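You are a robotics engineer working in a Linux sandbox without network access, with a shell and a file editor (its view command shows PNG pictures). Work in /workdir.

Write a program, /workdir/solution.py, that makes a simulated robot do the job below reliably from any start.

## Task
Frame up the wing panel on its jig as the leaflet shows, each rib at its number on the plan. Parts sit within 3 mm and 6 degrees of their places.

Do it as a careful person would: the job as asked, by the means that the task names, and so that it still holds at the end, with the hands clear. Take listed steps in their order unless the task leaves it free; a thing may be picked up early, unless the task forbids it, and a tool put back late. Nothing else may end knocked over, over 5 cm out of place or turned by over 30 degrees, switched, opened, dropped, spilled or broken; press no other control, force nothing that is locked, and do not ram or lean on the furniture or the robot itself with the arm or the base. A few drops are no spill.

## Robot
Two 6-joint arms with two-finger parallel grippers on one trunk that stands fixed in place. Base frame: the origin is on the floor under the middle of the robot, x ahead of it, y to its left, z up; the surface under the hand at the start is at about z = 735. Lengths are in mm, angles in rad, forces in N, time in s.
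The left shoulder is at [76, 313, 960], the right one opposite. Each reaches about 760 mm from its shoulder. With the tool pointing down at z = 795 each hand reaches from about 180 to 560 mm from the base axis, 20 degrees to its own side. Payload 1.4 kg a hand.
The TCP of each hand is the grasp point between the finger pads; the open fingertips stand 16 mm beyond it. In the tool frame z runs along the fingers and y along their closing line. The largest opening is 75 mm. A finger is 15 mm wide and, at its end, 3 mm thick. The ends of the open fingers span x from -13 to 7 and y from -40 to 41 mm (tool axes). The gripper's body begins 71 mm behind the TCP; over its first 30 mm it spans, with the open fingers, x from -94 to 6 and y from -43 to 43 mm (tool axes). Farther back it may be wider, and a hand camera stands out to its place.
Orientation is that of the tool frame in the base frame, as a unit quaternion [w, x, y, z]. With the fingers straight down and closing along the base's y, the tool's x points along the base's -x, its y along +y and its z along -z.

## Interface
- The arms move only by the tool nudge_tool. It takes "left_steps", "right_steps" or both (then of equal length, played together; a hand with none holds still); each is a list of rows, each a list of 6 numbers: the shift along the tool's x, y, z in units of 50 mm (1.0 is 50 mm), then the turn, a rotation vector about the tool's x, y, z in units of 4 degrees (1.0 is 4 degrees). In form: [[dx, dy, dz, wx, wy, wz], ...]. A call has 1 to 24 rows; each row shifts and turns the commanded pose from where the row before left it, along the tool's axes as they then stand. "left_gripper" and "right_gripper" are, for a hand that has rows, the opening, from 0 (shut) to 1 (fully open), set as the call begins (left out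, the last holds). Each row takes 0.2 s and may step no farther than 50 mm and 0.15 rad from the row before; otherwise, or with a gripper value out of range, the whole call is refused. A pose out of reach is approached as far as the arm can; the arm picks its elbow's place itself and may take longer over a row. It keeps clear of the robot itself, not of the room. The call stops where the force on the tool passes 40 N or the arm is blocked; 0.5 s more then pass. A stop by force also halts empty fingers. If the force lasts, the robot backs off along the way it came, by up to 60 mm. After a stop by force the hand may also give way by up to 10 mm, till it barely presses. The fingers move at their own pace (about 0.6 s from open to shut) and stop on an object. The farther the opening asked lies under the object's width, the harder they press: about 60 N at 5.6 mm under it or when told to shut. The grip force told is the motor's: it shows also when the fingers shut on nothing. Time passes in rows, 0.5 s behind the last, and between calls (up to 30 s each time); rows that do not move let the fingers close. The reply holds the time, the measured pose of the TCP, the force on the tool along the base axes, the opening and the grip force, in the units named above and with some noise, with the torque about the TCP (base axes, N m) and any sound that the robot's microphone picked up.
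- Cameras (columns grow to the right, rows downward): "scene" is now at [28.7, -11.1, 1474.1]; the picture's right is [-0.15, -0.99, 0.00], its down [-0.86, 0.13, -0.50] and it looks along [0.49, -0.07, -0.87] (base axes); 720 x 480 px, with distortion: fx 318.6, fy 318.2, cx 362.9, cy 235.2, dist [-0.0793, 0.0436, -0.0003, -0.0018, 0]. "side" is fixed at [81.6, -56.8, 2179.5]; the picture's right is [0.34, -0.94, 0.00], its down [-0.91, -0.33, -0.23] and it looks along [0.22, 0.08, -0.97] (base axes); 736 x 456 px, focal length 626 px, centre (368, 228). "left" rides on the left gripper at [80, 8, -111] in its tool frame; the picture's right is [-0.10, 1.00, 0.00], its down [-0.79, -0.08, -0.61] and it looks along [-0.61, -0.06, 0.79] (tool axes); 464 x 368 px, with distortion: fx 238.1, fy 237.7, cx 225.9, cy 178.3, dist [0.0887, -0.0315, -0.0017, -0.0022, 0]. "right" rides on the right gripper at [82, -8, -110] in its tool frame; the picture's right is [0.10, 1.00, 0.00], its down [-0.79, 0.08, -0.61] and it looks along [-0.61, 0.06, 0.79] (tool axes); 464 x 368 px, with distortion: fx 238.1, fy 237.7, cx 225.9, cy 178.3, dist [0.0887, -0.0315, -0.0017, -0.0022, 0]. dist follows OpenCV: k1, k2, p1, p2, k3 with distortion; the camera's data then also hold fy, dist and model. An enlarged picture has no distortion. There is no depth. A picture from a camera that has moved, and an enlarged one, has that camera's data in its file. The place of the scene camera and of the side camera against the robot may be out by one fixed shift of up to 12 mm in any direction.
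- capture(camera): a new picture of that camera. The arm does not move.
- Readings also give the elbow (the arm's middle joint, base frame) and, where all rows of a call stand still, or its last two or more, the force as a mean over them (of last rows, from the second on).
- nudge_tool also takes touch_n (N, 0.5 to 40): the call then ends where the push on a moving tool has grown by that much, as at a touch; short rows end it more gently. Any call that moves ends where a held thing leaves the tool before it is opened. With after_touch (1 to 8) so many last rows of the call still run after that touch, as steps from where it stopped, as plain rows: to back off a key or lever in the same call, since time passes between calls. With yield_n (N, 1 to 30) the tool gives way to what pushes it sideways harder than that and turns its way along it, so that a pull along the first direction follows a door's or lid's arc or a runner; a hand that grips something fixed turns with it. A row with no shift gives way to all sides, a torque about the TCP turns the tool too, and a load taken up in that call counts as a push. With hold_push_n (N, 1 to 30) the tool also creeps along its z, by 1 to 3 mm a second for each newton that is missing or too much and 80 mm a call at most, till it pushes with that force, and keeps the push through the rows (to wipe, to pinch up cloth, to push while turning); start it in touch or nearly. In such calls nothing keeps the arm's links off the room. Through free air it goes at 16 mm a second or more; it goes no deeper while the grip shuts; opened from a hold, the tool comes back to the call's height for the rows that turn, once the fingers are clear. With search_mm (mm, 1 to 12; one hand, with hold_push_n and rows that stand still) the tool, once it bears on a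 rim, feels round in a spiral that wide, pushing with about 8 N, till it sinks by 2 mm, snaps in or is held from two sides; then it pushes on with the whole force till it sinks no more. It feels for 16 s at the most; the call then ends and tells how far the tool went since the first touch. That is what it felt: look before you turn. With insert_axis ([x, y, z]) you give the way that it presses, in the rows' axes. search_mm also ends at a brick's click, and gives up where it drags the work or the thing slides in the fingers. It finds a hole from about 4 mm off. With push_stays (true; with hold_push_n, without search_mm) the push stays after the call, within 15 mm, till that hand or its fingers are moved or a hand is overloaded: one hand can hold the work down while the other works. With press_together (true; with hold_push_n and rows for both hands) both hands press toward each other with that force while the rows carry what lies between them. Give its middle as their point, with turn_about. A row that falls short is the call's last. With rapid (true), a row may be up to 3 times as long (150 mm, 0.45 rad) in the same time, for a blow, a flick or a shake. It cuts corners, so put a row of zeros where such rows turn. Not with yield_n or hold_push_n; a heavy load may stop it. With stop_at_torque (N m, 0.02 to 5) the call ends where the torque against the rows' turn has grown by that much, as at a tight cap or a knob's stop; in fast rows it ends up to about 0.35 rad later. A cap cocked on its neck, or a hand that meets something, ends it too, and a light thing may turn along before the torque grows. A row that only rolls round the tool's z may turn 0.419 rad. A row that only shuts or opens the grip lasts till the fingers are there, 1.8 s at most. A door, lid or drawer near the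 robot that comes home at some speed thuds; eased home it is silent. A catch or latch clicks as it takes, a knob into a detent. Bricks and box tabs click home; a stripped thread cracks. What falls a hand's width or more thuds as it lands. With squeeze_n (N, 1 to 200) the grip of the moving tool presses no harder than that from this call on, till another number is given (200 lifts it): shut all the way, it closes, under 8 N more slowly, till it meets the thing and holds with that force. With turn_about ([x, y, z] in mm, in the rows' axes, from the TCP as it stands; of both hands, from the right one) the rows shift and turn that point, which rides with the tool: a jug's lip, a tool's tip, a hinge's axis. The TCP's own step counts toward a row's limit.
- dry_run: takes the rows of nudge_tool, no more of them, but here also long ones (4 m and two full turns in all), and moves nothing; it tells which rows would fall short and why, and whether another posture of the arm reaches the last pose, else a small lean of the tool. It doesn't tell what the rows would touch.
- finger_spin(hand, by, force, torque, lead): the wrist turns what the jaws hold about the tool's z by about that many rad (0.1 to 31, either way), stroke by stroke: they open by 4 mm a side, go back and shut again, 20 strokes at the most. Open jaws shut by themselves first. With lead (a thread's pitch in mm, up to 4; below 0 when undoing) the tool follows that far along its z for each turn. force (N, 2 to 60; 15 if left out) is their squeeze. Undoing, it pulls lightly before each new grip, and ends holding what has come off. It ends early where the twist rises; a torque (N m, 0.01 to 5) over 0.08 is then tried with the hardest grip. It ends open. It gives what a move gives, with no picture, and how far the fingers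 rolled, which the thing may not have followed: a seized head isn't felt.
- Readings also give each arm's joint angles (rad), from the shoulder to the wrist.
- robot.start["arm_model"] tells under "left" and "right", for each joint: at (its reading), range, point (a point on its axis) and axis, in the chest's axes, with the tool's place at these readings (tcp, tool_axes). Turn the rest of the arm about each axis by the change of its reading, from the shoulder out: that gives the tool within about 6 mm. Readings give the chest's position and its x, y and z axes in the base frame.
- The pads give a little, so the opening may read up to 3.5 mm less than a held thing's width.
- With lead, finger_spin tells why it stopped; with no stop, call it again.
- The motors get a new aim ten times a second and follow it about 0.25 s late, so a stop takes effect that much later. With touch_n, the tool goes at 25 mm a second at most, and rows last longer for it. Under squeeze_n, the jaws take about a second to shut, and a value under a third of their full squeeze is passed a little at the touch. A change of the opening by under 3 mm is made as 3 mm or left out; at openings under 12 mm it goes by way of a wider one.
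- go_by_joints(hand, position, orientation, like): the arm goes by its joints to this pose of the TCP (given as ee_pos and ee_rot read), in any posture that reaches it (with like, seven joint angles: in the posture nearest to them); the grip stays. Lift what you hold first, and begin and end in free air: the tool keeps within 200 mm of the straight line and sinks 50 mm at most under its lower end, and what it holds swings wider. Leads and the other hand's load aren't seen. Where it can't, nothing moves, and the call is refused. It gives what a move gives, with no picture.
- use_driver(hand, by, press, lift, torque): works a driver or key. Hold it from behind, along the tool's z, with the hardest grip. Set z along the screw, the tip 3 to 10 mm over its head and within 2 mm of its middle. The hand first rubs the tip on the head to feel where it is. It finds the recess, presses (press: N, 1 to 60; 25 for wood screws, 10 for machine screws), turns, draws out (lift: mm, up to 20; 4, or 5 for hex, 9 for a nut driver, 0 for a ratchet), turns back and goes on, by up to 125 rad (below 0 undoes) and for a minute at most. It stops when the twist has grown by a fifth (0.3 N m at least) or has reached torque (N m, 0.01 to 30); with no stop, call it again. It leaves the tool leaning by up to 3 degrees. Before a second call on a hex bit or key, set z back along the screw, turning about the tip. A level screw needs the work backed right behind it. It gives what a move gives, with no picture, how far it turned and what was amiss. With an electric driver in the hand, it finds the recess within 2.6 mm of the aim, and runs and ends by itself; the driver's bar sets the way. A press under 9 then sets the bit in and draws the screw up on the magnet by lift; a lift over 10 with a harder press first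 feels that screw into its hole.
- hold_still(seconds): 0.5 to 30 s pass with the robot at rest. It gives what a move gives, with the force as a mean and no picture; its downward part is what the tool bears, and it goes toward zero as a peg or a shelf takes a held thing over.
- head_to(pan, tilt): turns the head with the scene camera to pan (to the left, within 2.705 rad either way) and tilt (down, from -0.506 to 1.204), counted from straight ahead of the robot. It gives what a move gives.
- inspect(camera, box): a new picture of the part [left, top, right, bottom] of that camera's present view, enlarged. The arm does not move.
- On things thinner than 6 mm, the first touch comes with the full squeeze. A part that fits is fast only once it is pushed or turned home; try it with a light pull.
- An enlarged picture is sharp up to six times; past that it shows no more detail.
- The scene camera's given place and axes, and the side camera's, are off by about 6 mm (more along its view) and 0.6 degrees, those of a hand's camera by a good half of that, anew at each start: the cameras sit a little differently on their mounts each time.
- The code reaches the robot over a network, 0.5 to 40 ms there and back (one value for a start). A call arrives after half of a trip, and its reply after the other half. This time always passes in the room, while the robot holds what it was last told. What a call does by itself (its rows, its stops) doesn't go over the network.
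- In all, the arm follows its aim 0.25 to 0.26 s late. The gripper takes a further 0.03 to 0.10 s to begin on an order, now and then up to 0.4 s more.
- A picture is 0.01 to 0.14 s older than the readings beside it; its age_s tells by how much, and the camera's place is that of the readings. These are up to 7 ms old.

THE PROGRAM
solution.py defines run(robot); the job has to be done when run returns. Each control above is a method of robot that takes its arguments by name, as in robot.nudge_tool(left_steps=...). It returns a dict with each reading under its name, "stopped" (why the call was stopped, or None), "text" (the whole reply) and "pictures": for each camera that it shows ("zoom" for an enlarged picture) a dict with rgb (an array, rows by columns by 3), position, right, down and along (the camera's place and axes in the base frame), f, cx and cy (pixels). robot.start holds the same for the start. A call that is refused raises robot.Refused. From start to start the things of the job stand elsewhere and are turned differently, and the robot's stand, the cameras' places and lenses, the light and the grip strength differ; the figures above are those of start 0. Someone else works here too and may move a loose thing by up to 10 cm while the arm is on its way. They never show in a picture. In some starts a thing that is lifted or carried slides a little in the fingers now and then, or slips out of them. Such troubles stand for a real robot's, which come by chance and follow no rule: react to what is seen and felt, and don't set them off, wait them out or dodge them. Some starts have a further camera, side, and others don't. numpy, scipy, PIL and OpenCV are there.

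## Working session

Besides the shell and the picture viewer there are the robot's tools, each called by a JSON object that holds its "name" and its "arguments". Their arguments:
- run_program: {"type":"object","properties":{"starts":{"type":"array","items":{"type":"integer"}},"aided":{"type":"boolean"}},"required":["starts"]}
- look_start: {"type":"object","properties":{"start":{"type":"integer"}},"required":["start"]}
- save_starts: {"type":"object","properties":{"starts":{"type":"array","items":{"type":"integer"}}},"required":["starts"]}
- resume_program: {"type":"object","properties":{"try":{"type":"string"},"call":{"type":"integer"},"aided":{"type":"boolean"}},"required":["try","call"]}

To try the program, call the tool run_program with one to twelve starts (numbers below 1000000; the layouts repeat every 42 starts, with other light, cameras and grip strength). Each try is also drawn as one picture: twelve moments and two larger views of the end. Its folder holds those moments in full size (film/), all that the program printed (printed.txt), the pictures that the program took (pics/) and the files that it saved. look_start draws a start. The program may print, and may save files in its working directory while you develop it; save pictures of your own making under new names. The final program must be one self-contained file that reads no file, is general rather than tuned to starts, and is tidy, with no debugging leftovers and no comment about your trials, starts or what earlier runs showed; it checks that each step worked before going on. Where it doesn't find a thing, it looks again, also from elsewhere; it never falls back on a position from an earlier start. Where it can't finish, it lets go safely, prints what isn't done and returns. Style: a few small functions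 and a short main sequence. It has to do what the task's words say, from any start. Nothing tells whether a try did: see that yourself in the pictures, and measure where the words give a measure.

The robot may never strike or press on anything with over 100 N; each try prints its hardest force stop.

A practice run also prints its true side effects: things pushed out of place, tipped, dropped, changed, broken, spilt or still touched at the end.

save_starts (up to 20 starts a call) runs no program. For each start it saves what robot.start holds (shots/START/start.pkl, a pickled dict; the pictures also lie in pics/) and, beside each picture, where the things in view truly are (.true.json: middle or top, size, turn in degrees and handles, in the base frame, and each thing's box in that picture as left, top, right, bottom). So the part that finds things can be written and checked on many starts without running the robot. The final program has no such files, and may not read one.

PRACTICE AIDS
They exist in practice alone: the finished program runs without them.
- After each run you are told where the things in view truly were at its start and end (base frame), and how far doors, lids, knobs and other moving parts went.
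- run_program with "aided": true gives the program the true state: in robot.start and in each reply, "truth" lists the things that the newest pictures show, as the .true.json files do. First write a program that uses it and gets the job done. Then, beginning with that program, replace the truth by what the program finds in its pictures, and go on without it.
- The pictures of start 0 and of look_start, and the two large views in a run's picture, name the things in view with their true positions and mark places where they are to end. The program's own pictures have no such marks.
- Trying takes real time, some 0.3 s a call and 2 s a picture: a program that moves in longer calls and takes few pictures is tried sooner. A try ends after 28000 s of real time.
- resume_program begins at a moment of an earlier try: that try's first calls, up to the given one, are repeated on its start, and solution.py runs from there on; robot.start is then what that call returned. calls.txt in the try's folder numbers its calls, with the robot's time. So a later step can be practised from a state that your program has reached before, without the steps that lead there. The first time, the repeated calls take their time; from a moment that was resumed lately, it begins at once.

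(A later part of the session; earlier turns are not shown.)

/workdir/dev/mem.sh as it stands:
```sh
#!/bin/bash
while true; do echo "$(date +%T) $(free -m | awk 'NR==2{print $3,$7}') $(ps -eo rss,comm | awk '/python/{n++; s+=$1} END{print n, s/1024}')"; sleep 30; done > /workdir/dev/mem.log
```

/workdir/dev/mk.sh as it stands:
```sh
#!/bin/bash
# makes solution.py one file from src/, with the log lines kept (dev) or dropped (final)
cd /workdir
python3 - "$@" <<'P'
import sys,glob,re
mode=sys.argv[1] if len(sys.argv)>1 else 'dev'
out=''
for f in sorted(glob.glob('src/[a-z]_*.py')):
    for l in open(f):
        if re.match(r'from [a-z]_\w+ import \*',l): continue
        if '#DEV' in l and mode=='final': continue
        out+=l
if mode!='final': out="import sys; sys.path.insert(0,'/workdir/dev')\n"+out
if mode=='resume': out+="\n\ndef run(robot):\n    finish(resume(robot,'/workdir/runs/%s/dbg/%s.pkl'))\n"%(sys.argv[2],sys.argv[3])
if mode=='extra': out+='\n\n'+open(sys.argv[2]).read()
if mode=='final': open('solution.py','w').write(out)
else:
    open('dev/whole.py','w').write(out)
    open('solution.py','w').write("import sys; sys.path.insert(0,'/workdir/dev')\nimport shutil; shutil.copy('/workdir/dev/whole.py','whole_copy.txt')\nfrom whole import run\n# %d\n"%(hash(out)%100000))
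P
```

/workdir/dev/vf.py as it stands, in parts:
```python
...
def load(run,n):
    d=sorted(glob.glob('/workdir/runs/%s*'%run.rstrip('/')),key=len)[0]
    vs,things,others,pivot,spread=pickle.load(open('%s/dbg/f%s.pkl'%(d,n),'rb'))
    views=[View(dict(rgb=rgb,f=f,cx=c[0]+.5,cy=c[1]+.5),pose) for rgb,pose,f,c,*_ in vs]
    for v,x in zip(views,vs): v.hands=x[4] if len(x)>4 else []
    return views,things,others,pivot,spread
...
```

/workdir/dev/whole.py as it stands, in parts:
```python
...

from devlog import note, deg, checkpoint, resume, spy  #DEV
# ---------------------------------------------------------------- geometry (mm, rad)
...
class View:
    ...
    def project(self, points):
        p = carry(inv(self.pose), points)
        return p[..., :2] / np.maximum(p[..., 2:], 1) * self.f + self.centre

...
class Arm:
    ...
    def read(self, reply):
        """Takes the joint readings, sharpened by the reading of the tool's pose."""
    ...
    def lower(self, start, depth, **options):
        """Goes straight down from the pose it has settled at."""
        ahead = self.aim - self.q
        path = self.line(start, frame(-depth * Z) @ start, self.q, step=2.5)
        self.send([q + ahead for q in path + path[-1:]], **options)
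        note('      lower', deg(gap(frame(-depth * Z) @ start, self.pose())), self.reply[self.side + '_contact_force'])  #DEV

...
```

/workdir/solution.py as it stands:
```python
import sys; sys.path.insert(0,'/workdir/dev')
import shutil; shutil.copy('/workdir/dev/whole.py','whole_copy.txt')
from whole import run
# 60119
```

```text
truly, at the start (base frame, mm): wing jig middle [443.0, 30.0, 761.0], turned -90.0 degrees; leading edge strip middle [630.0, 36.0, 767.0], turned -93.0 degrees; trailing edge strip middle [584.0, 36.0, 762.0], turned -84.0 degrees; slotted spar web middle [309.0, 40.0, 756.0], turned -90.0 degrees; numbered rib middle [411.0, -315.0, 759.0], turned -180.0 degrees; numbered rib middle [411.0, 382.0, 759.0], turned 180.0 degrees; numbered rib middle [523.0, -312.0, 758.0], turned 180.0 degrees; numbered rib middle [523.0, 384.0, 758.0], turned 180.0 degrees; numbered rib middle [355.0, -310.0, 758.0], turned -180.0 degrees; numbered rib middle [355.0, 387.0, 757.0], turned -180.0 degrees; numbered rib middle [467.0, -307.0, 757.0], turned 180.0 degrees; numbered rib middle [467.0, 389.0, 756.0], turned 180.0 degrees; numbered rib middle [579.0, 390.0, 756.0], turned 180.0 degrees; top spar middle [277.0, 30.0, 762.0], turned -90.0 degrees; wing tip block middle [586.0, -284.0, 753.0], turned -4.0 degrees; green project board middle [455.0, 30.0, 747.0], turned -90.0 degrees
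truly, at the end (base frame, mm): wing jig middle [443.0, 30.0, 761.0], turned -90.0 degrees; leading edge strip middle [630.0, 36.0, 767.0], turned -93.0 degrees; trailing edge strip middle [584.0, 36.0, 762.0], turned -84.0 degrees; slotted spar web middle [309.0, 40.0, 756.0], turned -90.0 degrees; numbered rib middle [411.0, -315.0, 759.0], turned -180.0 degrees; numbered rib middle [411.0, 382.0, 759.0], turned 180.0 degrees; numbered rib middle [523.0, -312.0, 758.0], turned 180.0 degrees; numbered rib middle [523.0, 384.0, 758.0], turned 180.0 degrees; numbered rib middle [355.0, -310.0, 758.0], turned -180.0 degrees; numbered rib middle [355.0, 387.0, 757.0], turned -180.0 degrees; numbered rib middle [467.0, -307.0, 757.0], turned 180.0 degrees; numbered rib middle [467.0, 389.0, 756.0], turned 180.0 degrees; numbered rib middle [579.0, 390.0, 756.0], turned 180.0 degrees; top spar middle [277.0, 30.0, 762.0], turned -90.0 degrees; wing tip block middle [586.0, -284.0, 753.0], turned -4.0 degrees; carbon arm middle [199.0, 734.0, 952.0], turned 3.0 degrees
.62]
 [ 0.65  0.2   0.43 -0.07 -0.95  0.26]
 [-0.44 -0.37 -0.01  0.18 -0.08  0.32]] 
      settle 1 2.15 [ 0.49 -0.91  2.02 -0.12 -0.08  0.05] 
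fingertips 0.86 [ 2.02 -2.39 -3.71  0.    0.   -0.  ] [f10]
   register 0.85 1853 [  6.04 -23.11  -5.4   -4.97   0.85   1.92] [f11]
      settle 1 1.07 [ 0.05 -1.21  0.63 -0.13 -0.04  0.05] 
   register 0.83 1410 [-0.4   2.5   0.43  0.45 -0.23 -0.33] [f12]
      settle 1 1.01 [-1.17 -0.71 -0.09 -0.09  0.24  0.07] 
   register 0.83 855 [-0.51  1.2  -0.25  0.17  0.04  0.1 ] [f13]
      settle 1 0.76 [-0.54 -0.92 -0.03 -0.03 -0.08  0.21] 
   register 0.81 1289 [-0.39 -1.35  0.17 -0.2  -0.2  -0.19] [f14]
      settle 1 3.21 [ 0.19 -1.87  2.92  0.17 -0.13  0.03] 
   register 0.81 828 [ 0.46  0.05  0.28  0.18  0.17 -0.03] [f15]
      settle 1 1.15 [-0.09 -1.49 -0.37 -0.21 -0.22 -0.03] 
   register 0.89 1032 [-0.71  0.61  0.36 -0.21  0.12  0.19] [f16]
calibrated [ 10.04  -6.84   7.38 -96.27  13.18  18.26   0.     4.79  -0.11   0.    -0.     0.  ] [-3.79 -0.85  0.11 -0.16 -0.18 -0.5  -0.65  0.48  0.04] 
 [[ 0.04  0.19 -0.29  0.11  0.   -0.18]
 [-0.03  0.3   0.07  0.13  0.07  0.05]
 [-0.26 -0.12  0.43  0.35  0.41 -0.02]
 [-0.06 -0.18 -0.02 -0.62 -0.76 -0.09]
 [-0.1   0.24 -0.22 -0.35  0.52  0.4 ]
 [ 0.2  -0.54  0.06 -0.04 -0.68 -0.28]] 
      settle 1 1.80 [ 0.19 -2.55  0.09 -0.06 -0.19  0.01] 
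   register 0.86 788 [ 0.51  0.44  0.36 -0.06 -0.08  0.  ] [f17]
calibrated [  9.78  -5.18   6.22 -96.52  12.82  18.06   0.     4.19  -0.54  -0.     0.     0.  ] [-3.84 -0.86  0.15 -0.18 -0.15 -0.49 -0.6   0.52  0.05] 
 [[ 0.1   0.13 -0.31  0.08 -0.02 -0.16]
 [ 0.08  0.23  0.07  0.12  0.16  0.08]
 [-0.24 -0.18  0.38  0.32  0.37  0.01]
 [ 0.05 -0.23 -0.01 -0.65 -0.73 -0.09]
 [ 0.05  0.11 -0.22 -0.36  0.56  0.45]
 [ 0.22 -0.48  0.04 -0.13 -0.71 -0.26]
 [-0.47  0.3   0.09  0.19 -0.   -0.17]] 
Traceback (most recent call last):
  File "/workdir/dev/whole.py", line 1294, in run
    finish(bench)
    ~~~~~~^^^^^^^
  File "/workdir/dev/whole.py", line 1300, in finish
    checkpoint(bench, part.name)  #DEV
    ~~~~~~~~~~^^^^^^^^^^^^^^^^^^
  File "/workdir/dev/devlog.py", line 28, in checkpoint
    for o in [bench]+bench.arms: o.robot=None
             ~~~~~~~^~~~~~~~~~~
TypeError: can only concatenate list (not "tuple") to list

start 13: the program crashed; ended at 135 s after 64 calls; force stops 0; side effects: none; picture: runs/029_start13/film.png
truly, at the start (base frame, mm): wing jig middle [393.0, 80.0, 761.0], turned -90.0 degrees; leading edge strip middle [580.0, 86.0, 767.0], turned -93.0 degrees; trailing edge strip middle [534.0, 86.0, 762.0], turned -84.0 degrees; slotted spar web middle [259.0, 90.0, 756.0], turned -90.0 degrees; numbered rib middle [361.0, -265.0, 759.0], turned -180.0 degrees; numbered rib middle [361.0, 432.0, 759.0], turned 180.0 degrees; numbered rib middle [473.0, -262.0, 758.0], turned 180.0 degrees; numbered rib middle [473.0, 434.0, 758.0], turned 180.0 degrees; numbered rib middle [305.0, -260.0, 758.0], turned -180.0 degrees; numbered rib middle [305.0, 437.0, 757.0], turned -180.0 degrees; numbered rib middle [417.0, -257.0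, 757.0], turned 180.0 degrees; numbered rib middle [417.0, 439.0, 756.0], turned 180.0 degrees; numbered rib middle [529.0, 440.0, 756.0], turned 180.0 degrees; top spar middle [227.0, 80.0, 762.0], turned -90.0 degrees; wing tip block middle [536.0, -234.0, 753.0], turned -4.0 degrees; green project board middle [405.0, 80.0, 747.0], turned -90.0 degrees
truly, at the end (base frame, mm): wing jig middle [393.0, 80.0, 761.0], turned -90.0 degrees; leading edge strip middle [580.0, 86.0, 767.0], turned -93.0 degrees; trailing edge strip middle [534.0, 86.0, 762.0], turned -84.0 degrees; slotted spar web middle [259.0, 90.0, 756.0], turned -90.0 degrees; numbered rib middle [361.0, -265.0, 759.0], turned -180.0 degrees; numbered rib middle [361.0, 432.0, 759.0], turned 180.0 degrees; numbered rib middle [473.0, -262.0, 758.0], turned 180.0 degrees; numbered rib middle [473.0, 434.0, 758.0], turned 180.0 degrees; numbered rib middle [305.0, -260.0, 758.0], turned -180.0 degrees; numbered rib middle [305.0, 437.0, 757.0], turned -180.0 degrees; numbered rib middle [417.0, -257.0, 757.0], turned 180.0 degrees; numbered rib middle [417.0, 439.0, 756.0], turned 180.0 degrees; numbered rib middle [529.0, 440.0, 756.0], turned 180.0 degrees; top spar middle [227.0, 80.0, 762.0], turned -90.0 degrees; wing tip block middle [536.0, -234.0, 753.0], turned -4.0 degrees; racing drone middle [358.0, 881.0, 963.0], turned -2.0 degrees
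.34  0.55  0.62 -0.6 ]
 [ 0.83  0.14 -0.04  0.21 -1.28  0.33]
 [-0.46 -0.28 -0.    0.13  0.07 -0.05]] 
      settle 1 1.64 [ 1.47 -0.5   1.18 -0.03 -0.28 -0.05] 
fingertips 0.86 [ 3.31 -0.96 -5.36  0.    0.   -0.  ] [f10]
   register 0.89 1775 [ 1.59 -3.04  4.2  -0.38 -0.52 -0.53] [f11]
      settle 1 0.83 [ 0.55  0.01  0.7   0.04 -0.26 -0.02] 
   register 0.84 1472 [ 0.56  2.02  0.26  0.65  0.04 -0.24] [f12]
      settle 1 1.58 [-1.04  0.18  1.39 -0.17  0.12  0.08] 
   register 0.83 859 [-0.96 -0.65 -0.8  -0.    0.12 -0.11] [f13]
      settle 1 0.55 [ 0.22 -0.49 -0.39 -0.04 -0.02  0.31] 
   register 0.82 1308 [-0.17  0.11  0.65 -0.15 -0.31 -0.2 ] [f14]
      settle 1 1.57 [-0.52  0.9   1.39 -0.06 -0.19 -0.06] 
   register 0.81 834 [-0.47 -0.7   0.12  0.28  0.37 -0.22] [f15]
      settle 1 0.57 [ 0.43  0.55  0.19  0.07 -0.39  0.13] 
   register 0.89 1103 [ 0.06  1.03  0.45 -0.12  0.1   0.27] [f16]
calibrated [  1.42   3.37   8.21 -10.16  22.4   -6.4   -0.     6.47  -2.62   0.     0.    -0.  ] [-0.14  0.36  0.08 -0.32 -0.28 -0.31 -0.8   0.61 -0.19] 
 [[ 0.06  0.09  0.13  0.33 -0.16 -0.57]
 [-0.39  0.55  0.08 -0.15  0.01  0.1 ]
 [-0.41 -0.26 -0.14  0.45  0.15  0.31]
 [ 0.11  0.3   0.06 -0.8  -0.91 -0.18]
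 [ 0.05 -0.35 -0.19 -0.76  0.55  0.99]
 [ 0.57 -0.28  0.08  0.21 -0.6  -0.5 ]] 
      settle 1 1.35 [-0.33  0.55  1.26  0.22 -0.26  0.37] 
   register 0.86 874 [ 0.59  0.33  0.64  0.17 -0.02  0.05] [f17]
calibrated [ 1.76  5.59  7.04 -9.82 22.86 -5.93  0.    5.83 -3.92  0.   -0.   -0.  ] [-0.19  0.32  0.11 -0.38 -0.33 -0.32 -0.84  0.72 -0.2 ] 
 [[ 0.15  0.07  0.2   0.31 -0.2  -0.54]
 [-0.3   0.41  0.04  0.06 -0.03  0.14]
 [-0.39 -0.31 -0.14  0.41  0.09  0.33]
 [ 0.21  0.25  0.14 -0.76 -0.97 -0.18]
 [ 0.27 -0.5  -0.18 -0.7   0.5   1.07]
 [ 0.57 -0.2   0.19  0.15 -0.6  -0.46]
 [-0.54  0.31 -0.22 -0.37  0.   -0.15]] 
Traceback (most recent call last):
  File "/workdir/dev/whole.py", line 1294, in run
    finish(bench)
    ~~~~~~^^^^^^^
  File "/workdir/dev/whole.py", line 1300, in finish
    checkpoint(bench, part.name)  #DEV
    ~~~~~~~~~~^^^^^^^^^^^^^^^^^^
  File "/workdir/dev/devlog.py", line 28, in checkpoint
    for o in [bench]+bench.arms: o.robot=None
             ~~~~~~~^~~~~~~~~~~
TypeError: can only concatenate list (not "tuple") to list

start 15: the program crashed; ended at 142 s after 64 calls; force stops 0; side effects: none; picture: runs/029_start15/film.png
truly, at the start (base frame, mm): wing jig middle [443.0, -20.0, 761.0], turned -90.0 degrees; leading edge strip middle [630.0, -14.0, 767.0], turned -93.0 degrees; trailing edge strip middle [584.0, -14.0, 762.0], turned -84.0 degrees; slotted spar web middle [309.0, -10.0, 756.0], turned -90.0 degrees; numbered rib middle [411.0, -365.0, 759.0], turned -180.0 degrees; numbered rib middle [411.0, 332.0, 759.0], turned 180.0 degrees; numbered rib middle [523.0, -362.0, 758.0], turned 180.0 degrees; numbered rib middle [523.0, 334.0, 758.0], turned 180.0 degrees; numbered rib middle [355.0, -360.0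, 758.0], turned -180.0 degrees; numbered rib middle [355.0, 337.0, 757.0], turned -180.0 degrees; numbered rib middle [467.0, -357.0, 757.0], turned 180.0 degrees; numbered rib middle [467.0, 339.0, 756.0], turned 180.0 degrees; numbered rib middle [579.0, 340.0, 756.0], turned 180.0 degrees; top spar middle [277.0, -20.0, 762.0], turned -90.0 degrees; wing tip block middle [586.0, -334.0, 753.0], turned -4.0 degrees; green project board middle [455.0, -20.0, 747.0], turned -90.0 degrees
truly, at the end (base frame, mm): wing jig middle [443.0, -20.0, 761.0], turned -90.0 degrees; leading edge strip middle [630.0, -14.0, 767.0], turned -93.0 degrees; trailing edge strip middle [584.0, -14.0, 762.0], turned -84.0 degrees; slotted spar web middle [309.0, -10.0, 756.0], turned -90.0 degrees; numbered rib middle [411.0, -365.0, 759.0], turned -180.0 degrees; numbered rib middle [411.0, 332.0, 759.0], turned 180.0 degrees; numbered rib middle [523.0, -362.0, 758.0], turned 180.0 degrees; numbered rib middle [523.0, 334.0, 758.0], turned 180.0 degrees; numbered rib middle [355.0, -360.0, 758.0], turned -180.0 degrees; numbered rib middle [355.0, 337.0, 757.0], turned -180.0 degrees; numbered rib middle [467.0, -357.0, 757.0], turned 180.0 degrees; numbered rib middle [467.0, 339.0, 756.0], turned 180.0 degrees; numbered rib middle [579.0, 340.0, 756.0], turned 180.0 degrees; top spar middle [277.0, -20.0, 762.0], turned -90.0 degrees; wing tip block middle [586.0, -334.0, 753.0], turned -4.0 degrees; racing drone middle [408.0, 781.0, 963.0], turned -2.0 degrees
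.86]
 [ 0.61  0.39  0.05  0.23 -0.91  0.11]
 [-0.42 -0.37  0.01 -0.2  -0.06  0.1 ]] 
      settle 1 0.69 [ 0.31 -0.8   0.34  0.08 -0.18 -0.08] 
fingertips 0.89 [ 1.45  1.28 -1.04 -0.    0.    0.  ] [f10]
   register 0.86 1833 [-10.24  -9.5   -6.23  -2.22   3.17  -0.28] [f11]
      settle 1 0.96 [-1.2  -0.09 -0.48 -0.01 -0.05  0.13] 
   register 0.85 1446 [ 0.94  0.42 -0.16 -0.37 -0.28 -0.23] [f12]
      settle 1 0.63 [-0.25  0.25 -0.53  0.1   0.32 -0.22] 
   register 0.88 921 [-0.84  1.18 -0.4   0.22  0.1  -0.18] [f13]
      settle 1 2.29 [-0.06  0.96  2.16  0.29 -0.23  0.19] 
   register 0.83 1343 [-0.1  -1.85  1.06 -0.18 -0.29 -0.1 ] [f14]
      settle 1 2.24 [ 0.45  0.43  2.21 -0.01  0.1   0.07] 
   register 0.84 898 [ 0.72 -0.93  0.19  0.15  0.37 -0.16] [f15]
      settle 1 1.02 [ 0.85  0.64  0.66  0.09 -0.34  0.26] 
   register 0.90 1133 [-0.57  1.44  0.21 -0.21  0.19  0.3 ] [f16]
calibrated [-11.65 -12.63  13.98 -50.89 -33.9  -49.7    0.     8.61  -4.9    0.     0.    -0.  ] [-2.01 -0.84  0.64 -0.55 -0.26 -0.23  0.35 -0.1  -0.33] 
 [[ 0.23  0.3   0.07 -0.25 -0.06 -0.08]
 [-0.32  0.45  0.35  0.41 -0.02 -0.25]
 [-0.32 -0.16  0.51  0.05  0.35  0.38]
 [-0.09  0.07 -0.49 -0.64 -0.85 -0.46]
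 [-0.23 -0.15 -0.71 -0.68  0.54  1.01]
 [ 0.57 -0.63  0.4   0.15 -0.92 -0.44]] 
      settle 1 0.51 [ 0.5   0.52 -0.09  0.05  0.06  0.14] 
   register 0.87 822 [ 0.37  0.06  0.69 -0.13 -0.05  0.11] [f17]
calibrated [-12.32  -9.7   11.77 -50.08 -34.87 -50.45  -0.     8.16  -6.07  -0.     0.     0.  ] [-2.09 -0.84  0.69 -0.61 -0.23 -0.25  0.41 -0.14 -0.31] 
 [[ 0.31  0.25  0.06 -0.31 -0.09 -0.03]
 [-0.25  0.42  0.46  0.26 -0.03 -0.2 ]
 [-0.29 -0.22  0.5   0.06  0.25  0.41]
 [ 0.02 -0.   -0.41 -0.73 -0.86 -0.39]
 [-0.15 -0.29 -0.58 -0.71  0.5   1.02]
 [ 0.59 -0.58  0.38  0.08 -1.   -0.37]
 [-0.4   0.31 -0.25  0.22  0.23 -0.31]] 
Traceback (most recent call last):
  File "/workdir/dev/whole.py", line 1294, in run
    finish(bench)
    ~~~~~~^^^^^^^
  File "/workdir/dev/whole.py", line 1300, in finish
    checkpoint(bench, part.name)  #DEV
    ~~~~~~~~~~^^^^^^^^^^^^^^^^^^
  File "/workdir/dev/devlog.py", line 28, in checkpoint
    for o in [bench]+bench.arms: o.robot=None
             ~~~~~~~^~~~~~~~~~~
TypeError: can only concatenate list (not "tuple") to list

start 16: the program crashed; ended at 141 s after 64 calls; force stops 0; side effects: none; picture: runs/029_start16/film.png
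truly, at the start (base frame, mm): wing jig middle [393.0, -120.0, 761.0], turned -90.0 degrees; leading edge strip middle [580.0, -114.0, 767.0], turned -93.0 degrees; trailing edge strip middle [534.0, -114.0, 762.0], turned -84.0 degrees; slotted spar web middle [259.0, -110.0, 756.0], turned -90.0 degrees; numbered rib middle [361.0, -465.0, 759.0], turned -180.0 degrees; numbered rib middle [361.0, 232.0, 759.0], turned 180.0 degrees; numbered rib middle [473.0, -462.0, 758.0], turned 180.0 degrees; numbered rib middle [473.0, 234.0, 758.0], turned 180.0 degrees; numbered rib middle [305.0, -460.0, 758.0], turned -180.0 degrees; numbered rib middle [305.0, 237.0, 757.0], turned -180.0 degrees; numbered rib middle [417.0, -457.0, 757.0], turned 180.0 degrees; numbered rib middle [417.0, 239.0, 756.0], turned 180.0 degrees; numbered rib middle [529.0, 240.0, 756.0], turned 180.0 degrees; top spar middle [227.0, -120.0, 762.0], turned -90.0 degrees; wing tip block middle [536.0, -434.0, 753.0], turned -4.0 degrees; green project board middle [405.0, -120.0, 747.0], turned -90.0 degrees
truly, at the end (base frame, mm): wing jig middle [393.0, -120.0, 761.0], turned -90.0 degrees; leading edge strip middle [580.0, -114.0, 767.0], turned -93.0 degrees; trailing edge strip middle [534.0, -114.0, 762.0], turned -84.0 degrees; slotted spar web middle [259.0, -110.0, 756.0], turned -90.0 degrees; numbered rib middle [361.0, -465.0, 759.0], turned -180.0 degrees; numbered rib middle [361.0, 232.0, 759.0], turned 180.0 degrees; numbered rib middle [473.0, -462.0, 758.0], turned 180.0 degrees; numbered rib middle [473.0, 234.0, 758.0], turned 180.0 degrees; numbered rib middle [305.0, -460.0, 758.0], turned -180.0 degrees; numbered rib middle [305.0, 237.0, 757.0], turned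 -180.0 degrees; numbered rib middle [417.0, -457.0, 757.0], turned 180.0 degrees; numbered rib middle [417.0, 239.0, 756.0], turned 180.0 degrees; numbered rib middle [529.0, 240.0, 756.0], turned 180.0 degrees; top spar middle [227.0, -120.0, 762.0], turned -90.0 degrees; wing tip block middle [536.0, -434.0, 753.0], turned -4.0 degrees; carbon arm middle [149.0, 584.0, 952.0], turned 3.0 degrees
.19 -1.03]
 [ 0.94 -0.3   0.67 -0.31 -0.52  0.74]
 [-0.4   0.13 -0.11  0.55 -0.37 -0.24]] 
      settle 1 0.86 [-1.03 -0.31  0.38 -0.21  0.04  0.21] 
fingertips 0.89 [-6.2   0.28  2.18  0.   -0.   -0.  ] [f10]
   register 0.86 1993 [-1.36  9.14  4.89  1.87  1.92  2.08] [f11]
      settle 1 1.03 [-1.33 -0.4   0.11 -0.1   0.16  0.46] 
   register 0.85 1484 [ 1.52  1.26  0.26  0.38  0.03 -0.08] [f12]
      settle 1 0.63 [-0.36  0.14 -0.56  0.03  0.02 -0.02] 
   register 0.83 948 [-0.5  -0.87 -0.6   0.05  0.36  0.13] [f13]
      settle 1 1.06 [-1.31 -0.64  0.24  0.06  0.    0.36] 
   register 0.81 1382 [-0.52  0.83  0.11  0.03 -0.31 -0.17] [f14]
      settle 1 1.53 [-1.57 -1.4   0.05 -0.22  0.26 -0.04] 
   register 0.82 983 [-1.32 -1.31  0.14  0.15  0.26 -0.31] [f15]
      settle 1 1.24 [-0.63 -0.46 -1.09 -0.16 -0.05  0.41] 
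   register 0.89 1160 [-0.19  1.14  0.58 -0.2   0.31  0.38] [f16]
calibrated [-15.9    8.84  11.83   9.28 -49.42  -6.78   0.    -5.58  -8.05   0.    -0.    -0.  ] [ 1.28  0.3   0.17 -0.56 -0.27  0.12 -0.46  0.95 -0.13] 
 [[-0.1   0.1  -0.06 -0.23 -0.04 -0.34]
 [-0.23  0.66  0.44  0.08  0.1  -0.18]
 [-0.58 -0.07  0.21  0.6   0.02  0.42]
 [ 0.14  0.33  0.08 -1.16 -0.21 -0.2 ]
 [ 0.27 -0.64 -0.62 -0.86  0.08  0.96]
 [ 0.65 -0.35 -0.03  0.51 -1.   -0.46]] 
      settle 1 2.33 [ 0.1  -0.57 -2.28 -0.35  0.18  0.35] 
   register 0.86 851 [ 0.24  0.34  0.22  0.11 -0.06  0.02] [f17]
calibrated [-15.66   8.88  12.13   8.92 -49.16  -6.51   0.    -6.16  -8.48   0.     0.     0.  ] [ 1.27  0.3   0.15 -0.57 -0.29  0.12 -0.48  1.04 -0.11] 
 [[-0.08  0.08 -0.05 -0.23 -0.03 -0.31]
 [-0.18  0.57  0.37  0.23  0.12 -0.15]
 [-0.57 -0.08  0.2   0.55 -0.    0.46]
 [ 0.15  0.28  0.09 -1.12 -0.22 -0.21]
 [ 0.36 -0.75 -0.66 -0.84  0.08  1.03]
 [ 0.68 -0.29  0.02  0.46 -0.96 -0.43]
 [-0.22  0.2   0.03 -0.18 -0.07 -0.18]] 
Traceback (most recent call last):
  File "/workdir/dev/whole.py", line 1294, in run
    finish(bench)
    ~~~~~~^^^^^^^
  File "/workdir/dev/whole.py", line 1300, in finish
    checkpoint(bench, part.name)  #DEV
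    ~~~~~~~~~~^^^^^^^^^^^^^^^^^^
  File "/workdir/dev/devlog.py", line 28, in checkpoint
    for o in [bench]+bench.arms: o.robot=None
             ~~~~~~~^~~~~~~~~~~
TypeError: can only concatenate list (not "tuple") to list

start 17: the program crashed; ended at 123 s after 58 calls; force stops 0; side effects: none; picture: runs/029_start17/film.png
truly, at the start (base frame, mm): wing jig middle [443.0, -120.0, 761.0], turned -90.0 degrees; leading edge strip middle [630.0, -114.0, 767.0], turned -93.0 degrees; trailing edge strip middle [584.0, -114.0, 762.0], turned -84.0 degrees; slotted spar web middle [309.0, -110.0, 756.0], turned -90.0 degrees; numbered rib middle [411.0, -465.0, 759.0], turned -180.0 degrees; numbered rib middle [411.0, 232.0, 759.0], turned 180.0 degrees; numbered rib middle [523.0, -462.0, 758.0], turned 180.0 degrees; numbered rib middle [523.0, 234.0, 758.0], turned 180.0 degrees; numbered rib middle [355.0, -460.0, 758.0], turned -180.0 degrees; numbered rib middle [355.0, 237.0, 757.0], turned -180.0 degrees; numbered rib middle [467.0, -457.0, 757.0], turned 180.0 degrees; numbered rib middle [467.0, 239.0, 756.0], turned 180.0 degrees; numbered rib middle [579.0, 240.0, 756.0], turned 180.0 degrees; top spar middle [277.0, -120.0, 762.0], turned -90.0 degrees; wing tip block middle [586.0, -434.0, 753.0], turned -4.0 degrees; carbon arm middle [199.0, 584.0, 952.0], turned 3.0 degrees
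truly, at the end (base frame, mm): wing jig middle [443.0, -120.0, 761.0], turned -90.0 degrees; leading edge strip middle [630.0, -114.0, 767.0], turned -93.0 degrees; trailing edge strip middle [584.0, -114.0, 762.0], turned -84.0 degrees; slotted spar web middle [309.0, -110.0, 756.0], turned -90.0 degrees; numbered rib middle [411.0, -465.0, 759.0], turned -180.0 degrees; numbered rib middle [411.0, 232.0, 759.0], turned 180.0 degrees; numbered rib middle [523.0, -462.0, 758.0], turned 180.0 degrees; numbered rib middle [523.0, 234.0, 758.0], turned 180.0 degrees; numbered rib middle [355.0, -460.0, 758.0], turned -180.0 degrees; numbered rib middle [355.0, 237.0, 757.0], turned -180.0 degrees; numbered rib middle [467.0, -457.0, 757.0], turned 180.0 degrees; numbered rib middle [467.0, 239.0, 756.0], turned 180.0 degrees; numbered rib middle [579.0, 240.0, 756.0], turned 180.0 degrees; top spar middle [277.0, -120.0, 762.0], turned -90.0 degrees; wing tip block middle [586.0, -434.0, 753.0], turned -4.0 degrees; carbon arm middle [199.0, 584.0, 952.0], turned 3.0 degrees
settle 1 2.16 [-0.03 -0.94  2.04 -0.11 -0.02 -0.05] 
   register 0.83 940 [-0.45  0.15  0.57  0.    0.11  0.07] [f7]
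      settle 1 0.39 [-0.11 -0.32  0.28 -0.21  0.    0.22] 
fingertips 0.86 [-0.41  2.36 -0.87  0.   -0.   -0.  ] [f8]
   register 0.86 1906 [ 4.2  10.03 -5.25  0.18 -0.16 -1.11] [f9]
      settle 1 0.37 [-0.22 -0.45  0.04 -0.17 -0.08  0.21] 
   register 0.84 1459 [ 4.57  1.94 -1.81  0.09 -0.41 -0.46] [f10]
      settle 1 0.94 [-1.03 -0.59 -0.32  0.16  0.3  -0.08] 
   register 0.82 871 [-0.7   0.   -1.6   0.09  0.08 -0.08] [f11]
      settle 1 0.73 [ 0.64 -0.3   0.53  0.05 -0.15  0.1 ] 
   register 0.82 1348 [ 0.22 -0.16  0.22 -0.06 -0.21 -0.24] [f12]
      settle 1 1.11 [-0.27 -1.03 -0.74 -0.14  0.33  0.04] 
   register 0.80 891 [ 0.79  0.31 -0.24  0.03  0.2   0.05] [f13]
      settle 1 0.94 [-0.19 -0.8   0.75 -0.13 -0.16 -0.12] 
   register 0.89 1081 [-0.04  0.55  0.96 -0.34  0.02  0.02] [f14]
calibrated [10.03 -9.39 11.51 -2.6  14.22 -4.5  -0.    2.93 -8.71 -0.    0.    0.  ] [ 0.44  0.39  2.1  -0.21  0.3  -0.09  0.2   1.07 -0.14] 
 [[ 0.72 -0.15 -0.17  0.04  0.56 -0.12]
 [-0.38  0.38  0.29  0.64 -0.14 -0.19]
 [-0.78 -0.05  0.42  0.11  0.24  0.12]
 [ 0.17  0.08 -0.05 -0.51 -0.46 -0.03]
 [-0.19  0.11  0.24 -0.11  0.47  0.42]
 [ 0.5  -0.32 -0.36 -0.39 -0.72 -0.02]] 
      settle 1 0.65 [-0.06 -0.59 -0.47 -0.16 -0.    0.12] 
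   register 0.85 818 [-0.13  0.58  0.51 -0.29 -0.09 -0.04] [f15]
calibrated [ 9.24 -6.67  8.7  -2.29 12.92 -6.75  0.    3.57 -9.06  0.    0.    0.  ] [ 0.36  0.41  2.21 -0.18  0.36 -0.13  0.31  1.   -0.05] 
 [[ 0.76 -0.22 -0.19 -0.04  0.54 -0.13]
 [-0.38  0.32  0.34  0.36  0.02 -0.18]
 [-0.76 -0.11  0.26  0.16  0.22  0.11]
 [ 0.22 -0.06  0.01 -0.66 -0.38 -0.  ]
 [-0.26 -0.13  0.23 -0.15  0.54  0.37]
 [ 0.6  -0.28 -0.42 -0.49 -0.79 -0.02]
 [-0.13  0.55  0.16  0.67 -0.01 -0.1 ]] 
Traceback (most recent call last):
  File "/workdir/dev/whole.py", line 1294, in run
    finish(bench)
    ~~~~~~^^^^^^^
  File "/workdir/dev/whole.py", line 1300, in finish
    checkpoint(bench, part.name)  #DEV
    ~~~~~~~~~~^^^^^^^^^^^^^^^^^^
  File "/workdir/dev/devlog.py", line 28, in checkpoint
    for o in [bench]+bench.arms: o.robot=None
             ~~~~~~~^~~~~~~~~~~
TypeError: can only concatenate list (not "tuple") to list

start 18: the program crashed; ended at 125 s after 57 calls; force stops 0; side effects: none; picture: runs/029_start18/film.png
truly, at the start (base frame, mm): wing jig middle [493.0, -70.0, 761.0], turned -90.0 degrees; leading edge strip middle [680.0, -64.0, 767.0], turned -93.0 degrees; trailing edge strip middle [634.0, -64.0, 762.0], turned -84.0 degrees; slotted spar web middle [359.0, -60.0, 756.0], turned -90.0 degrees; numbered rib middle [461.0, -415.0, 759.0], turned -180.0 degrees; numbered rib middle [461.0, 282.0, 759.0], turned 180.0 degrees; numbered rib middle [573.0, -412.0, 758.0], turned 180.0 degrees; numbered rib middle [573.0, 284.0, 758.0], turned 180.0 degrees; numbered rib middle [405.0, -410.0, 758.0], turned -180.0 degrees; numbered rib middle [405.0, 287.0, 757.0], turned -180.0 degrees; numbered rib middle [517.0, -407.0, 757.0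], turned 180.0 degrees; numbered rib middle [517.0, 289.0, 756.0], turned 180.0 degrees; numbered rib middle [629.0, 290.0, 756.0], turned 180.0 degrees; top spar middle [327.0, -70.0, 762.0], turned -90.0 degrees; wing tip block middle [636.0, -384.0, 753.0], turned -4.0 degrees; green project board middle [505.0, -70.0, 747.0], turned -90.0 degrees
truly, at the end (base frame, mm): wing jig middle [493.0, -70.0, 761.0], turned -90.0 degrees; leading edge strip middle [680.0, -64.0, 767.0], turned -93.0 degrees; trailing edge strip middle [634.0, -64.0, 762.0], turned -84.0 degrees; slotted spar web middle [359.0, -60.0, 756.0], turned -90.0 degrees; numbered rib middle [461.0, -415.0, 759.0], turned -180.0 degrees; numbered rib middle [461.0, 282.0, 759.0], turned 180.0 degrees; numbered rib middle [573.0, -412.0, 758.0], turned 180.0 degrees; numbered rib middle [573.0, 284.0, 758.0], turned 180.0 degrees; numbered rib middle [405.0, -410.0, 758.0], turned -180.0 degrees; numbered rib middle [405.0, 287.0, 757.0], turned -180.0 degrees; numbered rib middle [517.0, -407.0, 757.0], turned 180.0 degrees; numbered rib middle [517.0, 289.0, 756.0], turned 180.0 degrees; numbered rib middle [629.0, 290.0, 756.0], turned 180.0 degrees; top spar middle [327.0, -70.0, 762.0], turned -90.0 degrees; wing tip block middle [636.0, -384.0, 753.0], turned -4.0 degrees; carbon arm middle [249.0, 634.0, 952.0], turned 3.0 degrees
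33  1.22  0.13 -0.23 -0.09] 
   register 0.85 879 [-0.72  0.4   0.29  0.25  0.07 -0.04] [f7]
      settle 1 5.02 [-0.01 -0.   -5.04  0.12  0.66  0.09] 
fingertips 0.90 [ 4.23 -0.54 -3.31  0.    0.   -0.  ] [f8]
   register 0.87 1768 [12.96  3.93 10.34  2.31 -0.65 -2.31] [f9]
      settle 1 0.99 [-0.72 -0.18 -0.86  0.11 -0.08 -0.06] 
   register 0.83 1417 [ 0.9   1.66  0.8   0.05 -0.24 -0.26] [f10]
      settle 1 0.64 [-0.44  0.72  0.25 -0.24  0.32  0.19] 
   register 0.82 861 [ 0.29 -1.86 -1.45  0.01 -0.09 -0.19] [f11]
      settle 1 2.50 [ 0.83  0.22  2.41  0.31 -0.28  0.06] 
   register 0.80 1303 [-0.21  2.16 -0.59 -0.15 -0.36 -0.33] [f12]
      settle 1 1.60 [-0.14 -0.21  1.6  -0.04  0.05  0.36] 
   register 0.78 765 [-1.51 -0.05  0.06  0.21  0.14 -0.18] [f13]
      settle 1 1.89 [ 1.13  0.74  1.6   0.15 -0.42 -0.02] 
   register 0.89 1128 [ 0.74  0.64  0.06 -0.28  0.22  0.18] [f14]
calibrated [ 15.65  17.23   2.38  23.93  26.46 -14.93   0.     1.94  -3.32  -0.    -0.     0.  ] [ 1.63  1.56 -0.18 -0.21 -0.16 -0.38 -0.12  0.24 -0.1 ] 
 [[-0.63 -0.37 -1.17 -0.08  0.61 -0.2 ]
 [-0.12  0.48  0.02  0.37 -0.   -0.18]
 [-0.63  0.29 -0.29  0.7   0.22  0.11]
 [ 0.53  0.07  0.97 -1.2  -0.72 -0.01]
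 [ 0.37 -0.55  0.17 -0.66  0.29  0.39]
 [ 0.63  0.22  0.19  0.2  -1.03 -0.13]] 
      settle 1 1.85 [-0.72 -2.14  1.03  0.22 -0.09 -0.04] 
   register 0.85 793 [ 0.16 -0.05  0.11  0.01 -0.14 -0.07] [f15]
calibrated [ 15.53  16.56   2.57  23.41  26.03 -15.18  -0.     1.86  -2.9   -0.     0.    -0.  ] [ 1.63  1.56 -0.22 -0.22 -0.16 -0.38 -0.05  0.3  -0.07] 
 [[-0.65 -0.38 -1.15 -0.08  0.61 -0.19]
 [-0.04  0.46  0.05  0.38  0.17 -0.15]
 [-0.64  0.29 -0.29  0.68  0.22  0.14]
 [ 0.52  0.06  0.98 -1.18 -0.68 -0.02]
 [ 0.41 -0.57  0.18 -0.66  0.38  0.44]
 [ 0.59  0.27  0.19  0.13 -1.05 -0.12]
 [-0.06  0.01 -0.08  0.04 -0.3  -0.15]] 
Traceback (most recent call last):
  File "/workdir/dev/whole.py", line 1294, in run
    finish(bench)
    ~~~~~~^^^^^^^
  File "/workdir/dev/whole.py", line 1300, in finish
    checkpoint(bench, part.name)  #DEV
    ~~~~~~~~~~^^^^^^^^^^^^^^^^^^
  File "/workdir/dev/devlog.py", line 28, in checkpoint
    for o in [bench]+bench.arms: o.robot=None
             ~~~~~~~^~~~~~~~~~~
TypeError: can only concatenate list (not "tuple") to list

start 19: the program crashed; ended at 140 s after 63 calls; force stops 0; side effects: none; picture: runs/029_start19/film.png
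truly, at the start (base frame, mm): wing jig middle [443.0, -70.0, 761.0], turned -90.0 degrees; leading edge strip middle [630.0, -64.0, 767.0], turned -93.0 degrees; trailing edge strip middle [584.0, -64.0, 762.0], turned -84.0 degrees; slotted spar web middle [309.0, -60.0, 756.0], turned -90.0 degrees; numbered rib middle [411.0, -415.0, 759.0], turned -180.0 degrees; numbered rib middle [411.0, 282.0, 759.0], turned 180.0 degrees; numbered rib middle [523.0, -412.0, 758.0], turned 180.0 degrees; numbered rib middle [523.0, 284.0, 758.0], turned 180.0 degrees; numbered rib middle [355.0, -410.0, 758.0], turned -180.0 degrees; numbered rib middle [355.0, 287.0, 757.0], turned -180.0 degrees; numbered rib middle [467.0, -407.0, 757.0], turned 180.0 degrees; numbered rib middle [467.0, 289.0, 756.0], turned 180.0 degrees; numbered rib middle [579.0, 290.0, 756.0], turned 180.0 degrees; top spar middle [277.0, -70.0, 762.0], turned -90.0 degrees; wing tip block middle [586.0, -384.0, 753.0], turned -4.0 degrees; green project board middle [455.0, -70.0, 747.0], turned -90.0 degrees
truly, at the end (base frame, mm): wing jig middle [443.0, -70.0, 761.0], turned -90.0 degrees; leading edge strip middle [630.0, -64.0, 767.0], turned -93.0 degrees; trailing edge strip middle [584.0, -64.0, 762.0], turned -84.0 degrees; slotted spar web middle [309.0, -60.0, 756.0], turned -90.0 degrees; numbered rib middle [411.0, -415.0, 759.0], turned -180.0 degrees; numbered rib middle [411.0, 282.0, 759.0], turned 180.0 degrees; numbered rib middle [523.0, -412.0, 758.0], turned 180.0 degrees; numbered rib middle [523.0, 284.0, 758.0], turned 180.0 degrees; numbered rib middle [355.0, -410.0, 758.0], turned -180.0 degrees; numbered rib middle [355.0, 287.0, 757.0], turned -180.0 degrees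; numbered rib middle [467.0, -407.0, 757.0], turned 180.0 degrees; numbered rib middle [467.0, 289.0, 756.0], turned 180.0 degrees; numbered rib middle [579.0, 290.0, 756.0], turned 180.0 degrees; top spar middle [277.0, -70.0, 762.0], turned -90.0 degrees; wing tip block middle [586.0, -384.0, 753.0], turned -4.0 degrees; racing drone middle [408.0, 731.0, 963.0], turned -2.0 degrees
.18  0.26  0.63 -0.45]
 [ 0.69 -0.03 -0.11  0.18 -0.45  0.2 ]
 [-0.2  -0.23  0.26 -0.15 -0.03 -0.11]] 
      settle 1 0.63 [ 0.69 -0.35  0.22  0.09 -0.35  0.19] 
fingertips 0.90 [-3.17  0.47 -0.83  0.   -0.   -0.  ] [f10]
   register 0.88 1687 [-8.64  3.22  0.01  3.69 -2.35  1.67] [f11]
      settle 1 0.56 [ 0.41 -0.32 -0.36 -0.26 -0.19  0.  ] 
   register 0.85 1459 [ 0.14 -0.35 -0.82  0.38  0.72  0.64] [f12]
      settle 1 0.93 [-1.03 -0.04 -0.46  0.11  0.39  0.39] 
   register 0.84 913 [-0.44  0.58  1.52  0.1   0.56  0.58] [f13]
      settle 1 0.66 [ 0.55 -0.36 -0.46  0.06 -0.15  0.23] 
   register 0.82 1360 [-0.72  0.61 -0.54  0.21 -0.29 -0.25] [f14]
      settle 1 1.60 [-0.88 -1.67 -0.85 -0.15  0.07  0.05] 
   register 0.83 954 [-0.52 -1.16  0.18  0.3   0.25 -0.19] [f15]
      settle 1 0.49 [ 0.47 -0.11  0.3  -0.08 -0.39  0.23] 
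   register 0.89 1142 [ 0.43  1.07  0.35 -0.13  0.14  0.17] [f16]
calibrated [-10.     9.53  15.47  48.91   5.53  54.2   -0.    -3.38  -5.14  -0.     0.     0.  ] [ 1.02 -0.98 -0.19 -0.37 -0.28  1.1  -0.58  0.56 -0.09] 
 [[-0.48  0.12 -0.17  0.19 -0.6  -0.23]
 [-0.28  0.54  0.31 -0.01  0.1  -0.07]
 [ 0.    0.01  0.05  0.7   0.08  0.15]
 [ 0.09 -0.25  0.22 -1.04 -0.22  0.06]
 [ 0.07 -0.44 -0.61 -0.94  0.54  0.57]
 [ 0.74 -0.08  0.13  0.21 -0.63 -0.21]] 
      settle 1 1.64 [-0.6  -2.14 -0.51 -0.09 -0.19 -0.08] 
   register 0.87 850 [ 0.3   0.05 -0.05  0.09 -0.11  0.01] [f17]
calibrated [-9.8   8.6  16.64 48.11  5.66 54.84 -0.   -3.67 -5.04  0.   -0.   -0.  ] [ 1.03 -0.99 -0.22 -0.38 -0.3   1.11 -0.57  0.64 -0.09] 
 [[-0.5   0.11 -0.15  0.21 -0.59 -0.19]
 [-0.18  0.53  0.28  0.1   0.18 -0.02]
 [ 0.01  0.01  0.06  0.65  0.08  0.2 ]
 [ 0.1  -0.24  0.2  -0.98 -0.22  0.07]
 [ 0.16 -0.42 -0.63 -0.94  0.58  0.66]
 [ 0.7  -0.05  0.15  0.17 -0.62 -0.17]
 [-0.15 -0.03  0.02 -0.13 -0.16 -0.25]] 
Traceback (most recent call last):
  File "/workdir/dev/whole.py", line 1294, in run
    finish(bench)
    ~~~~~~^^^^^^^
  File "/workdir/dev/whole.py", line 1300, in finish
    checkpoint(bench, part.name)  #DEV
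    ~~~~~~~~~~^^^^^^^^^^^^^^^^^^
  File "/workdir/dev/devlog.py", line 28, in checkpoint
    for o in [bench]+bench.arms: o.robot=None
             ~~~~~~~^~~~~~~~~~~
TypeError: can only concatenate list (not "tuple") to list
```

```bash
cd /workdir; tail -40 dev/mem.log | awk 'NR%4==0'; cat > dev/devlog.py <<'P'
import numpy as np, cv2, os, pickle, time, builtins
np.set_printoptions(precision=2,suppress=True,linewidth=220)
N=[0]; T0=time.time(); SAVE=[os.path.exists('solution.py') and not os.path.exists('src')]; LOG=[None]
def log(*a):
    if not SAVE[0]: return builtins.print(*a)
    if LOG[0] is None: LOG[0]=open('log.txt','w')
    builtins.print(*a,file=LOG[0],flush=True)
def print(*a):
    if SAVE[0]: log('PRINT',*a)
    builtins.print(*[str(x)[:110] for x in a],flush=True)
def deg(t): return np.array(t)*[1,1,1,57.3,57.3,57.3]
def overlay(fit,s=1.5,gamma=.8):
    out=[];k=0
    for v,r in getattr(fit,'used',[]):
        im=cv2.resize((255*(v.rgb/255)**gamma).astype(np.uint8),None,fx=s,fy=s,interpolation=cv2.INTER_CUBIC)
        for p,b,w in zip(v.project(r[:,:3]),fit.belief[k:k+len(r)],r[:,6]):
            cv2.circle(im,tuple(np.round(((p+.5)*s-.5)*16).astype(int)),12,((0,160,0) if w>.5 else (0,200,255)) if b>.5 else (255,0,0),-1,cv2.LINE_AA,4)
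        k+=len(r); out.append(im)
    return out
CUR=[None]; SEEN={}
def note(*a,fit=None,truth=False):
    tag=''
    if truth and CUR[0] in SEEN and 'wing jig' in SEEN: tag='true '+str(SEEN[CUR[0]]-SEEN['wing jig']*[1,1,0,0,0]-[0,0,763,0,0])
    if fit is not None:
        N[0]+=1; tag='[f%d]'%N[0]
        if SAVE[0]:
            os.makedirs('dbg',exist_ok=True)
            pickle.dump(getattr(fit,'args',None),open('dbg/f%d.pkl'%N[0],'wb'))
    log(*[('%.2f'%x if isinstance(x,(float,np.floating)) else np.array(x) if isinstance(x,list) else x) for x in a],tag)
def checkpoint(bench,tag):
    r=bench.robot
    CUR[0]={'leading edge':'leading edge strip','trailing edge':'trailing edge strip','spar web':'slotted spar web','tip block':'wing tip block'}.get(tag,tag.replace('rib W','rib'))
    if not SAVE[0]: return
    os.makedirs('dbg',exist_ok=True)
    for o in [bench,*bench.arms]: o.robot=None
    pickle.dump((bench,r.start),open('dbg/%s.pkl'%tag.replace(' ','_'),'wb'))
    for o in [bench,*bench.arms]: o.robot=r
    log('== checkpoint',tag,'calls',r._n,'robot time',max(a.reply['time'] for a in bench.arms),'real %.0f cpu %.0f'%(time.time()-T0,time.process_time()))
class spy:
    def __init__(s,robot,start=None):
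        s._r=robot; s.start=start or robot.start; s.Refused=robot.Refused; s._seen=SEEN; s._n=0
    def __getattr__(s,k):
        f=getattr(s._r,k)
        def call(**a):
            s._n+=1
            try: r=f(**a)
            except s.Refused as e: log('        REFUSED',k,e); raise
            for t in r.get('truth') or []:
                key=t['name'] if t['name']!='numbered rib' else 'rib%d'%(1+round((152-max(t['size']))/7))
                v=np.array(t['centre']+[t['yaw'],t['tilt']]); o=s._seen.get(key); s._seen[key]=v
                if o is not None:
                    d=v-o; d[3]=(d[3]+180)%360-180
                    if np.abs(d).max()>1.5 and key not in ('green project board',CUR[0]): log('        TRUTH',key,v,'change',d)
            if r.get('stopped'): log('        STOPPED call',s._n,r['stopped'])
            if 'sound' in r['text'].lower() or 'heard' in r['text'].lower(): log('        SOUND',[l for l in r['text'].split('\n') if 'sound' in l.lower() or 'heard' in l.lower()])
            return r
        return call
def resume(robot,path):
    bench,start=pickle.load(open(path,'rb'))
    r=spy(robot,start)
    for o in [bench,*bench.arms]: o.robot=r
    return bench
P
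sed -i 's/from devlog import note, deg, checkpoint, resume, spy  #DEV/from devlog import note, deg, checkpoint, resume, spy, print  #DEV/' src/a_geo.py; dev/mk.sh
cat > dev/lint.py <<'P'
# names that are used but never defined, and defined but never used
import ast,sys,builtins
src=open(sys.argv[1]).read(); tree=ast.parse(src)
defined=set(dir(builtins)); used=set(); attrs=set(); setattrs=set()
for n in ast.walk(tree):
    if isinstance(n,ast.Name): (used if isinstance(n.ctx,ast.Load) else defined).add(n.id)
    elif isinstance(n,(ast.FunctionDef,ast.ClassDef)): defined.add(n.name); setattrs.add(n.name)
    elif isinstance(n,ast.arg): defined.add(n.arg)
    elif isinstance(n,ast.alias): defined.add((n.asname or n.name).split('.')[0])
    elif isinstance(n,ast.ExceptHandler) and n.name: defined.add(n.name)
    elif isinstance(n,ast.Attribute):
        own=isinstance(n.value,ast.Name) and n.value.id in('self','arm','bench','part','helper','view','fit','hand')
        if isinstance(n.ctx,ast.Store): setattrs.add(n.attr)
        else: attrs.add((n.attr,own))
print('undefined',used-defined); print('unused',defined-used-set(dir(builtins))-{a for a,_ in attrs})
print('unknown attrs',{a for a,o in attrs if o}-setattrs); print('unread attrs',setattrs-used-{a for a,_ in attrs})
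P
python3 dev/lint.py dev/whole.py; ls runs/029_start3
```

```text
undefined set()
unused {'run', '__init__', '_', 'resume'}
unknown attrs set()
unread attrs {'run', '__init__', 'resid'}
calls.txt
dbg
film
film.png
pics
printed.txt
solution.py
whole_copy.txttail: cannot open 'dev/mem.log' for reading: No such file or directory
```

```bash
cd /workdir; sed -i "s/SAVE=\[os.path.exists('solution.py') and not os.path.exists('src')\]/SAVE=[bool(os.environ.get('DEVRUN'))]/" dev/devlog.py; sed -i "s|open('solution.py','w').write(\"import sys; sys.path|open('solution.py','w').write(\"import os; os.environ['DEVRUN']='1'\\\\nimport sys; sys.path|" dev/mk.sh; dev/mk.sh; cat solution.py; rm -rf runs/029_*/dbg; nohup dev/mem.sh >/dev/null 2>&1 & sleep 2; cat dev/mem.log
```

```text
import os; os.environ['DEVRUN']='1'
import sys; sys.path.insert(0,'/workdir/dev')
import shutil; shutil.copy('/workdir/dev/whole.py','whole_copy.txt')
from whole import run
# 50302
15:07:03 351 3632 1 15.1445
```

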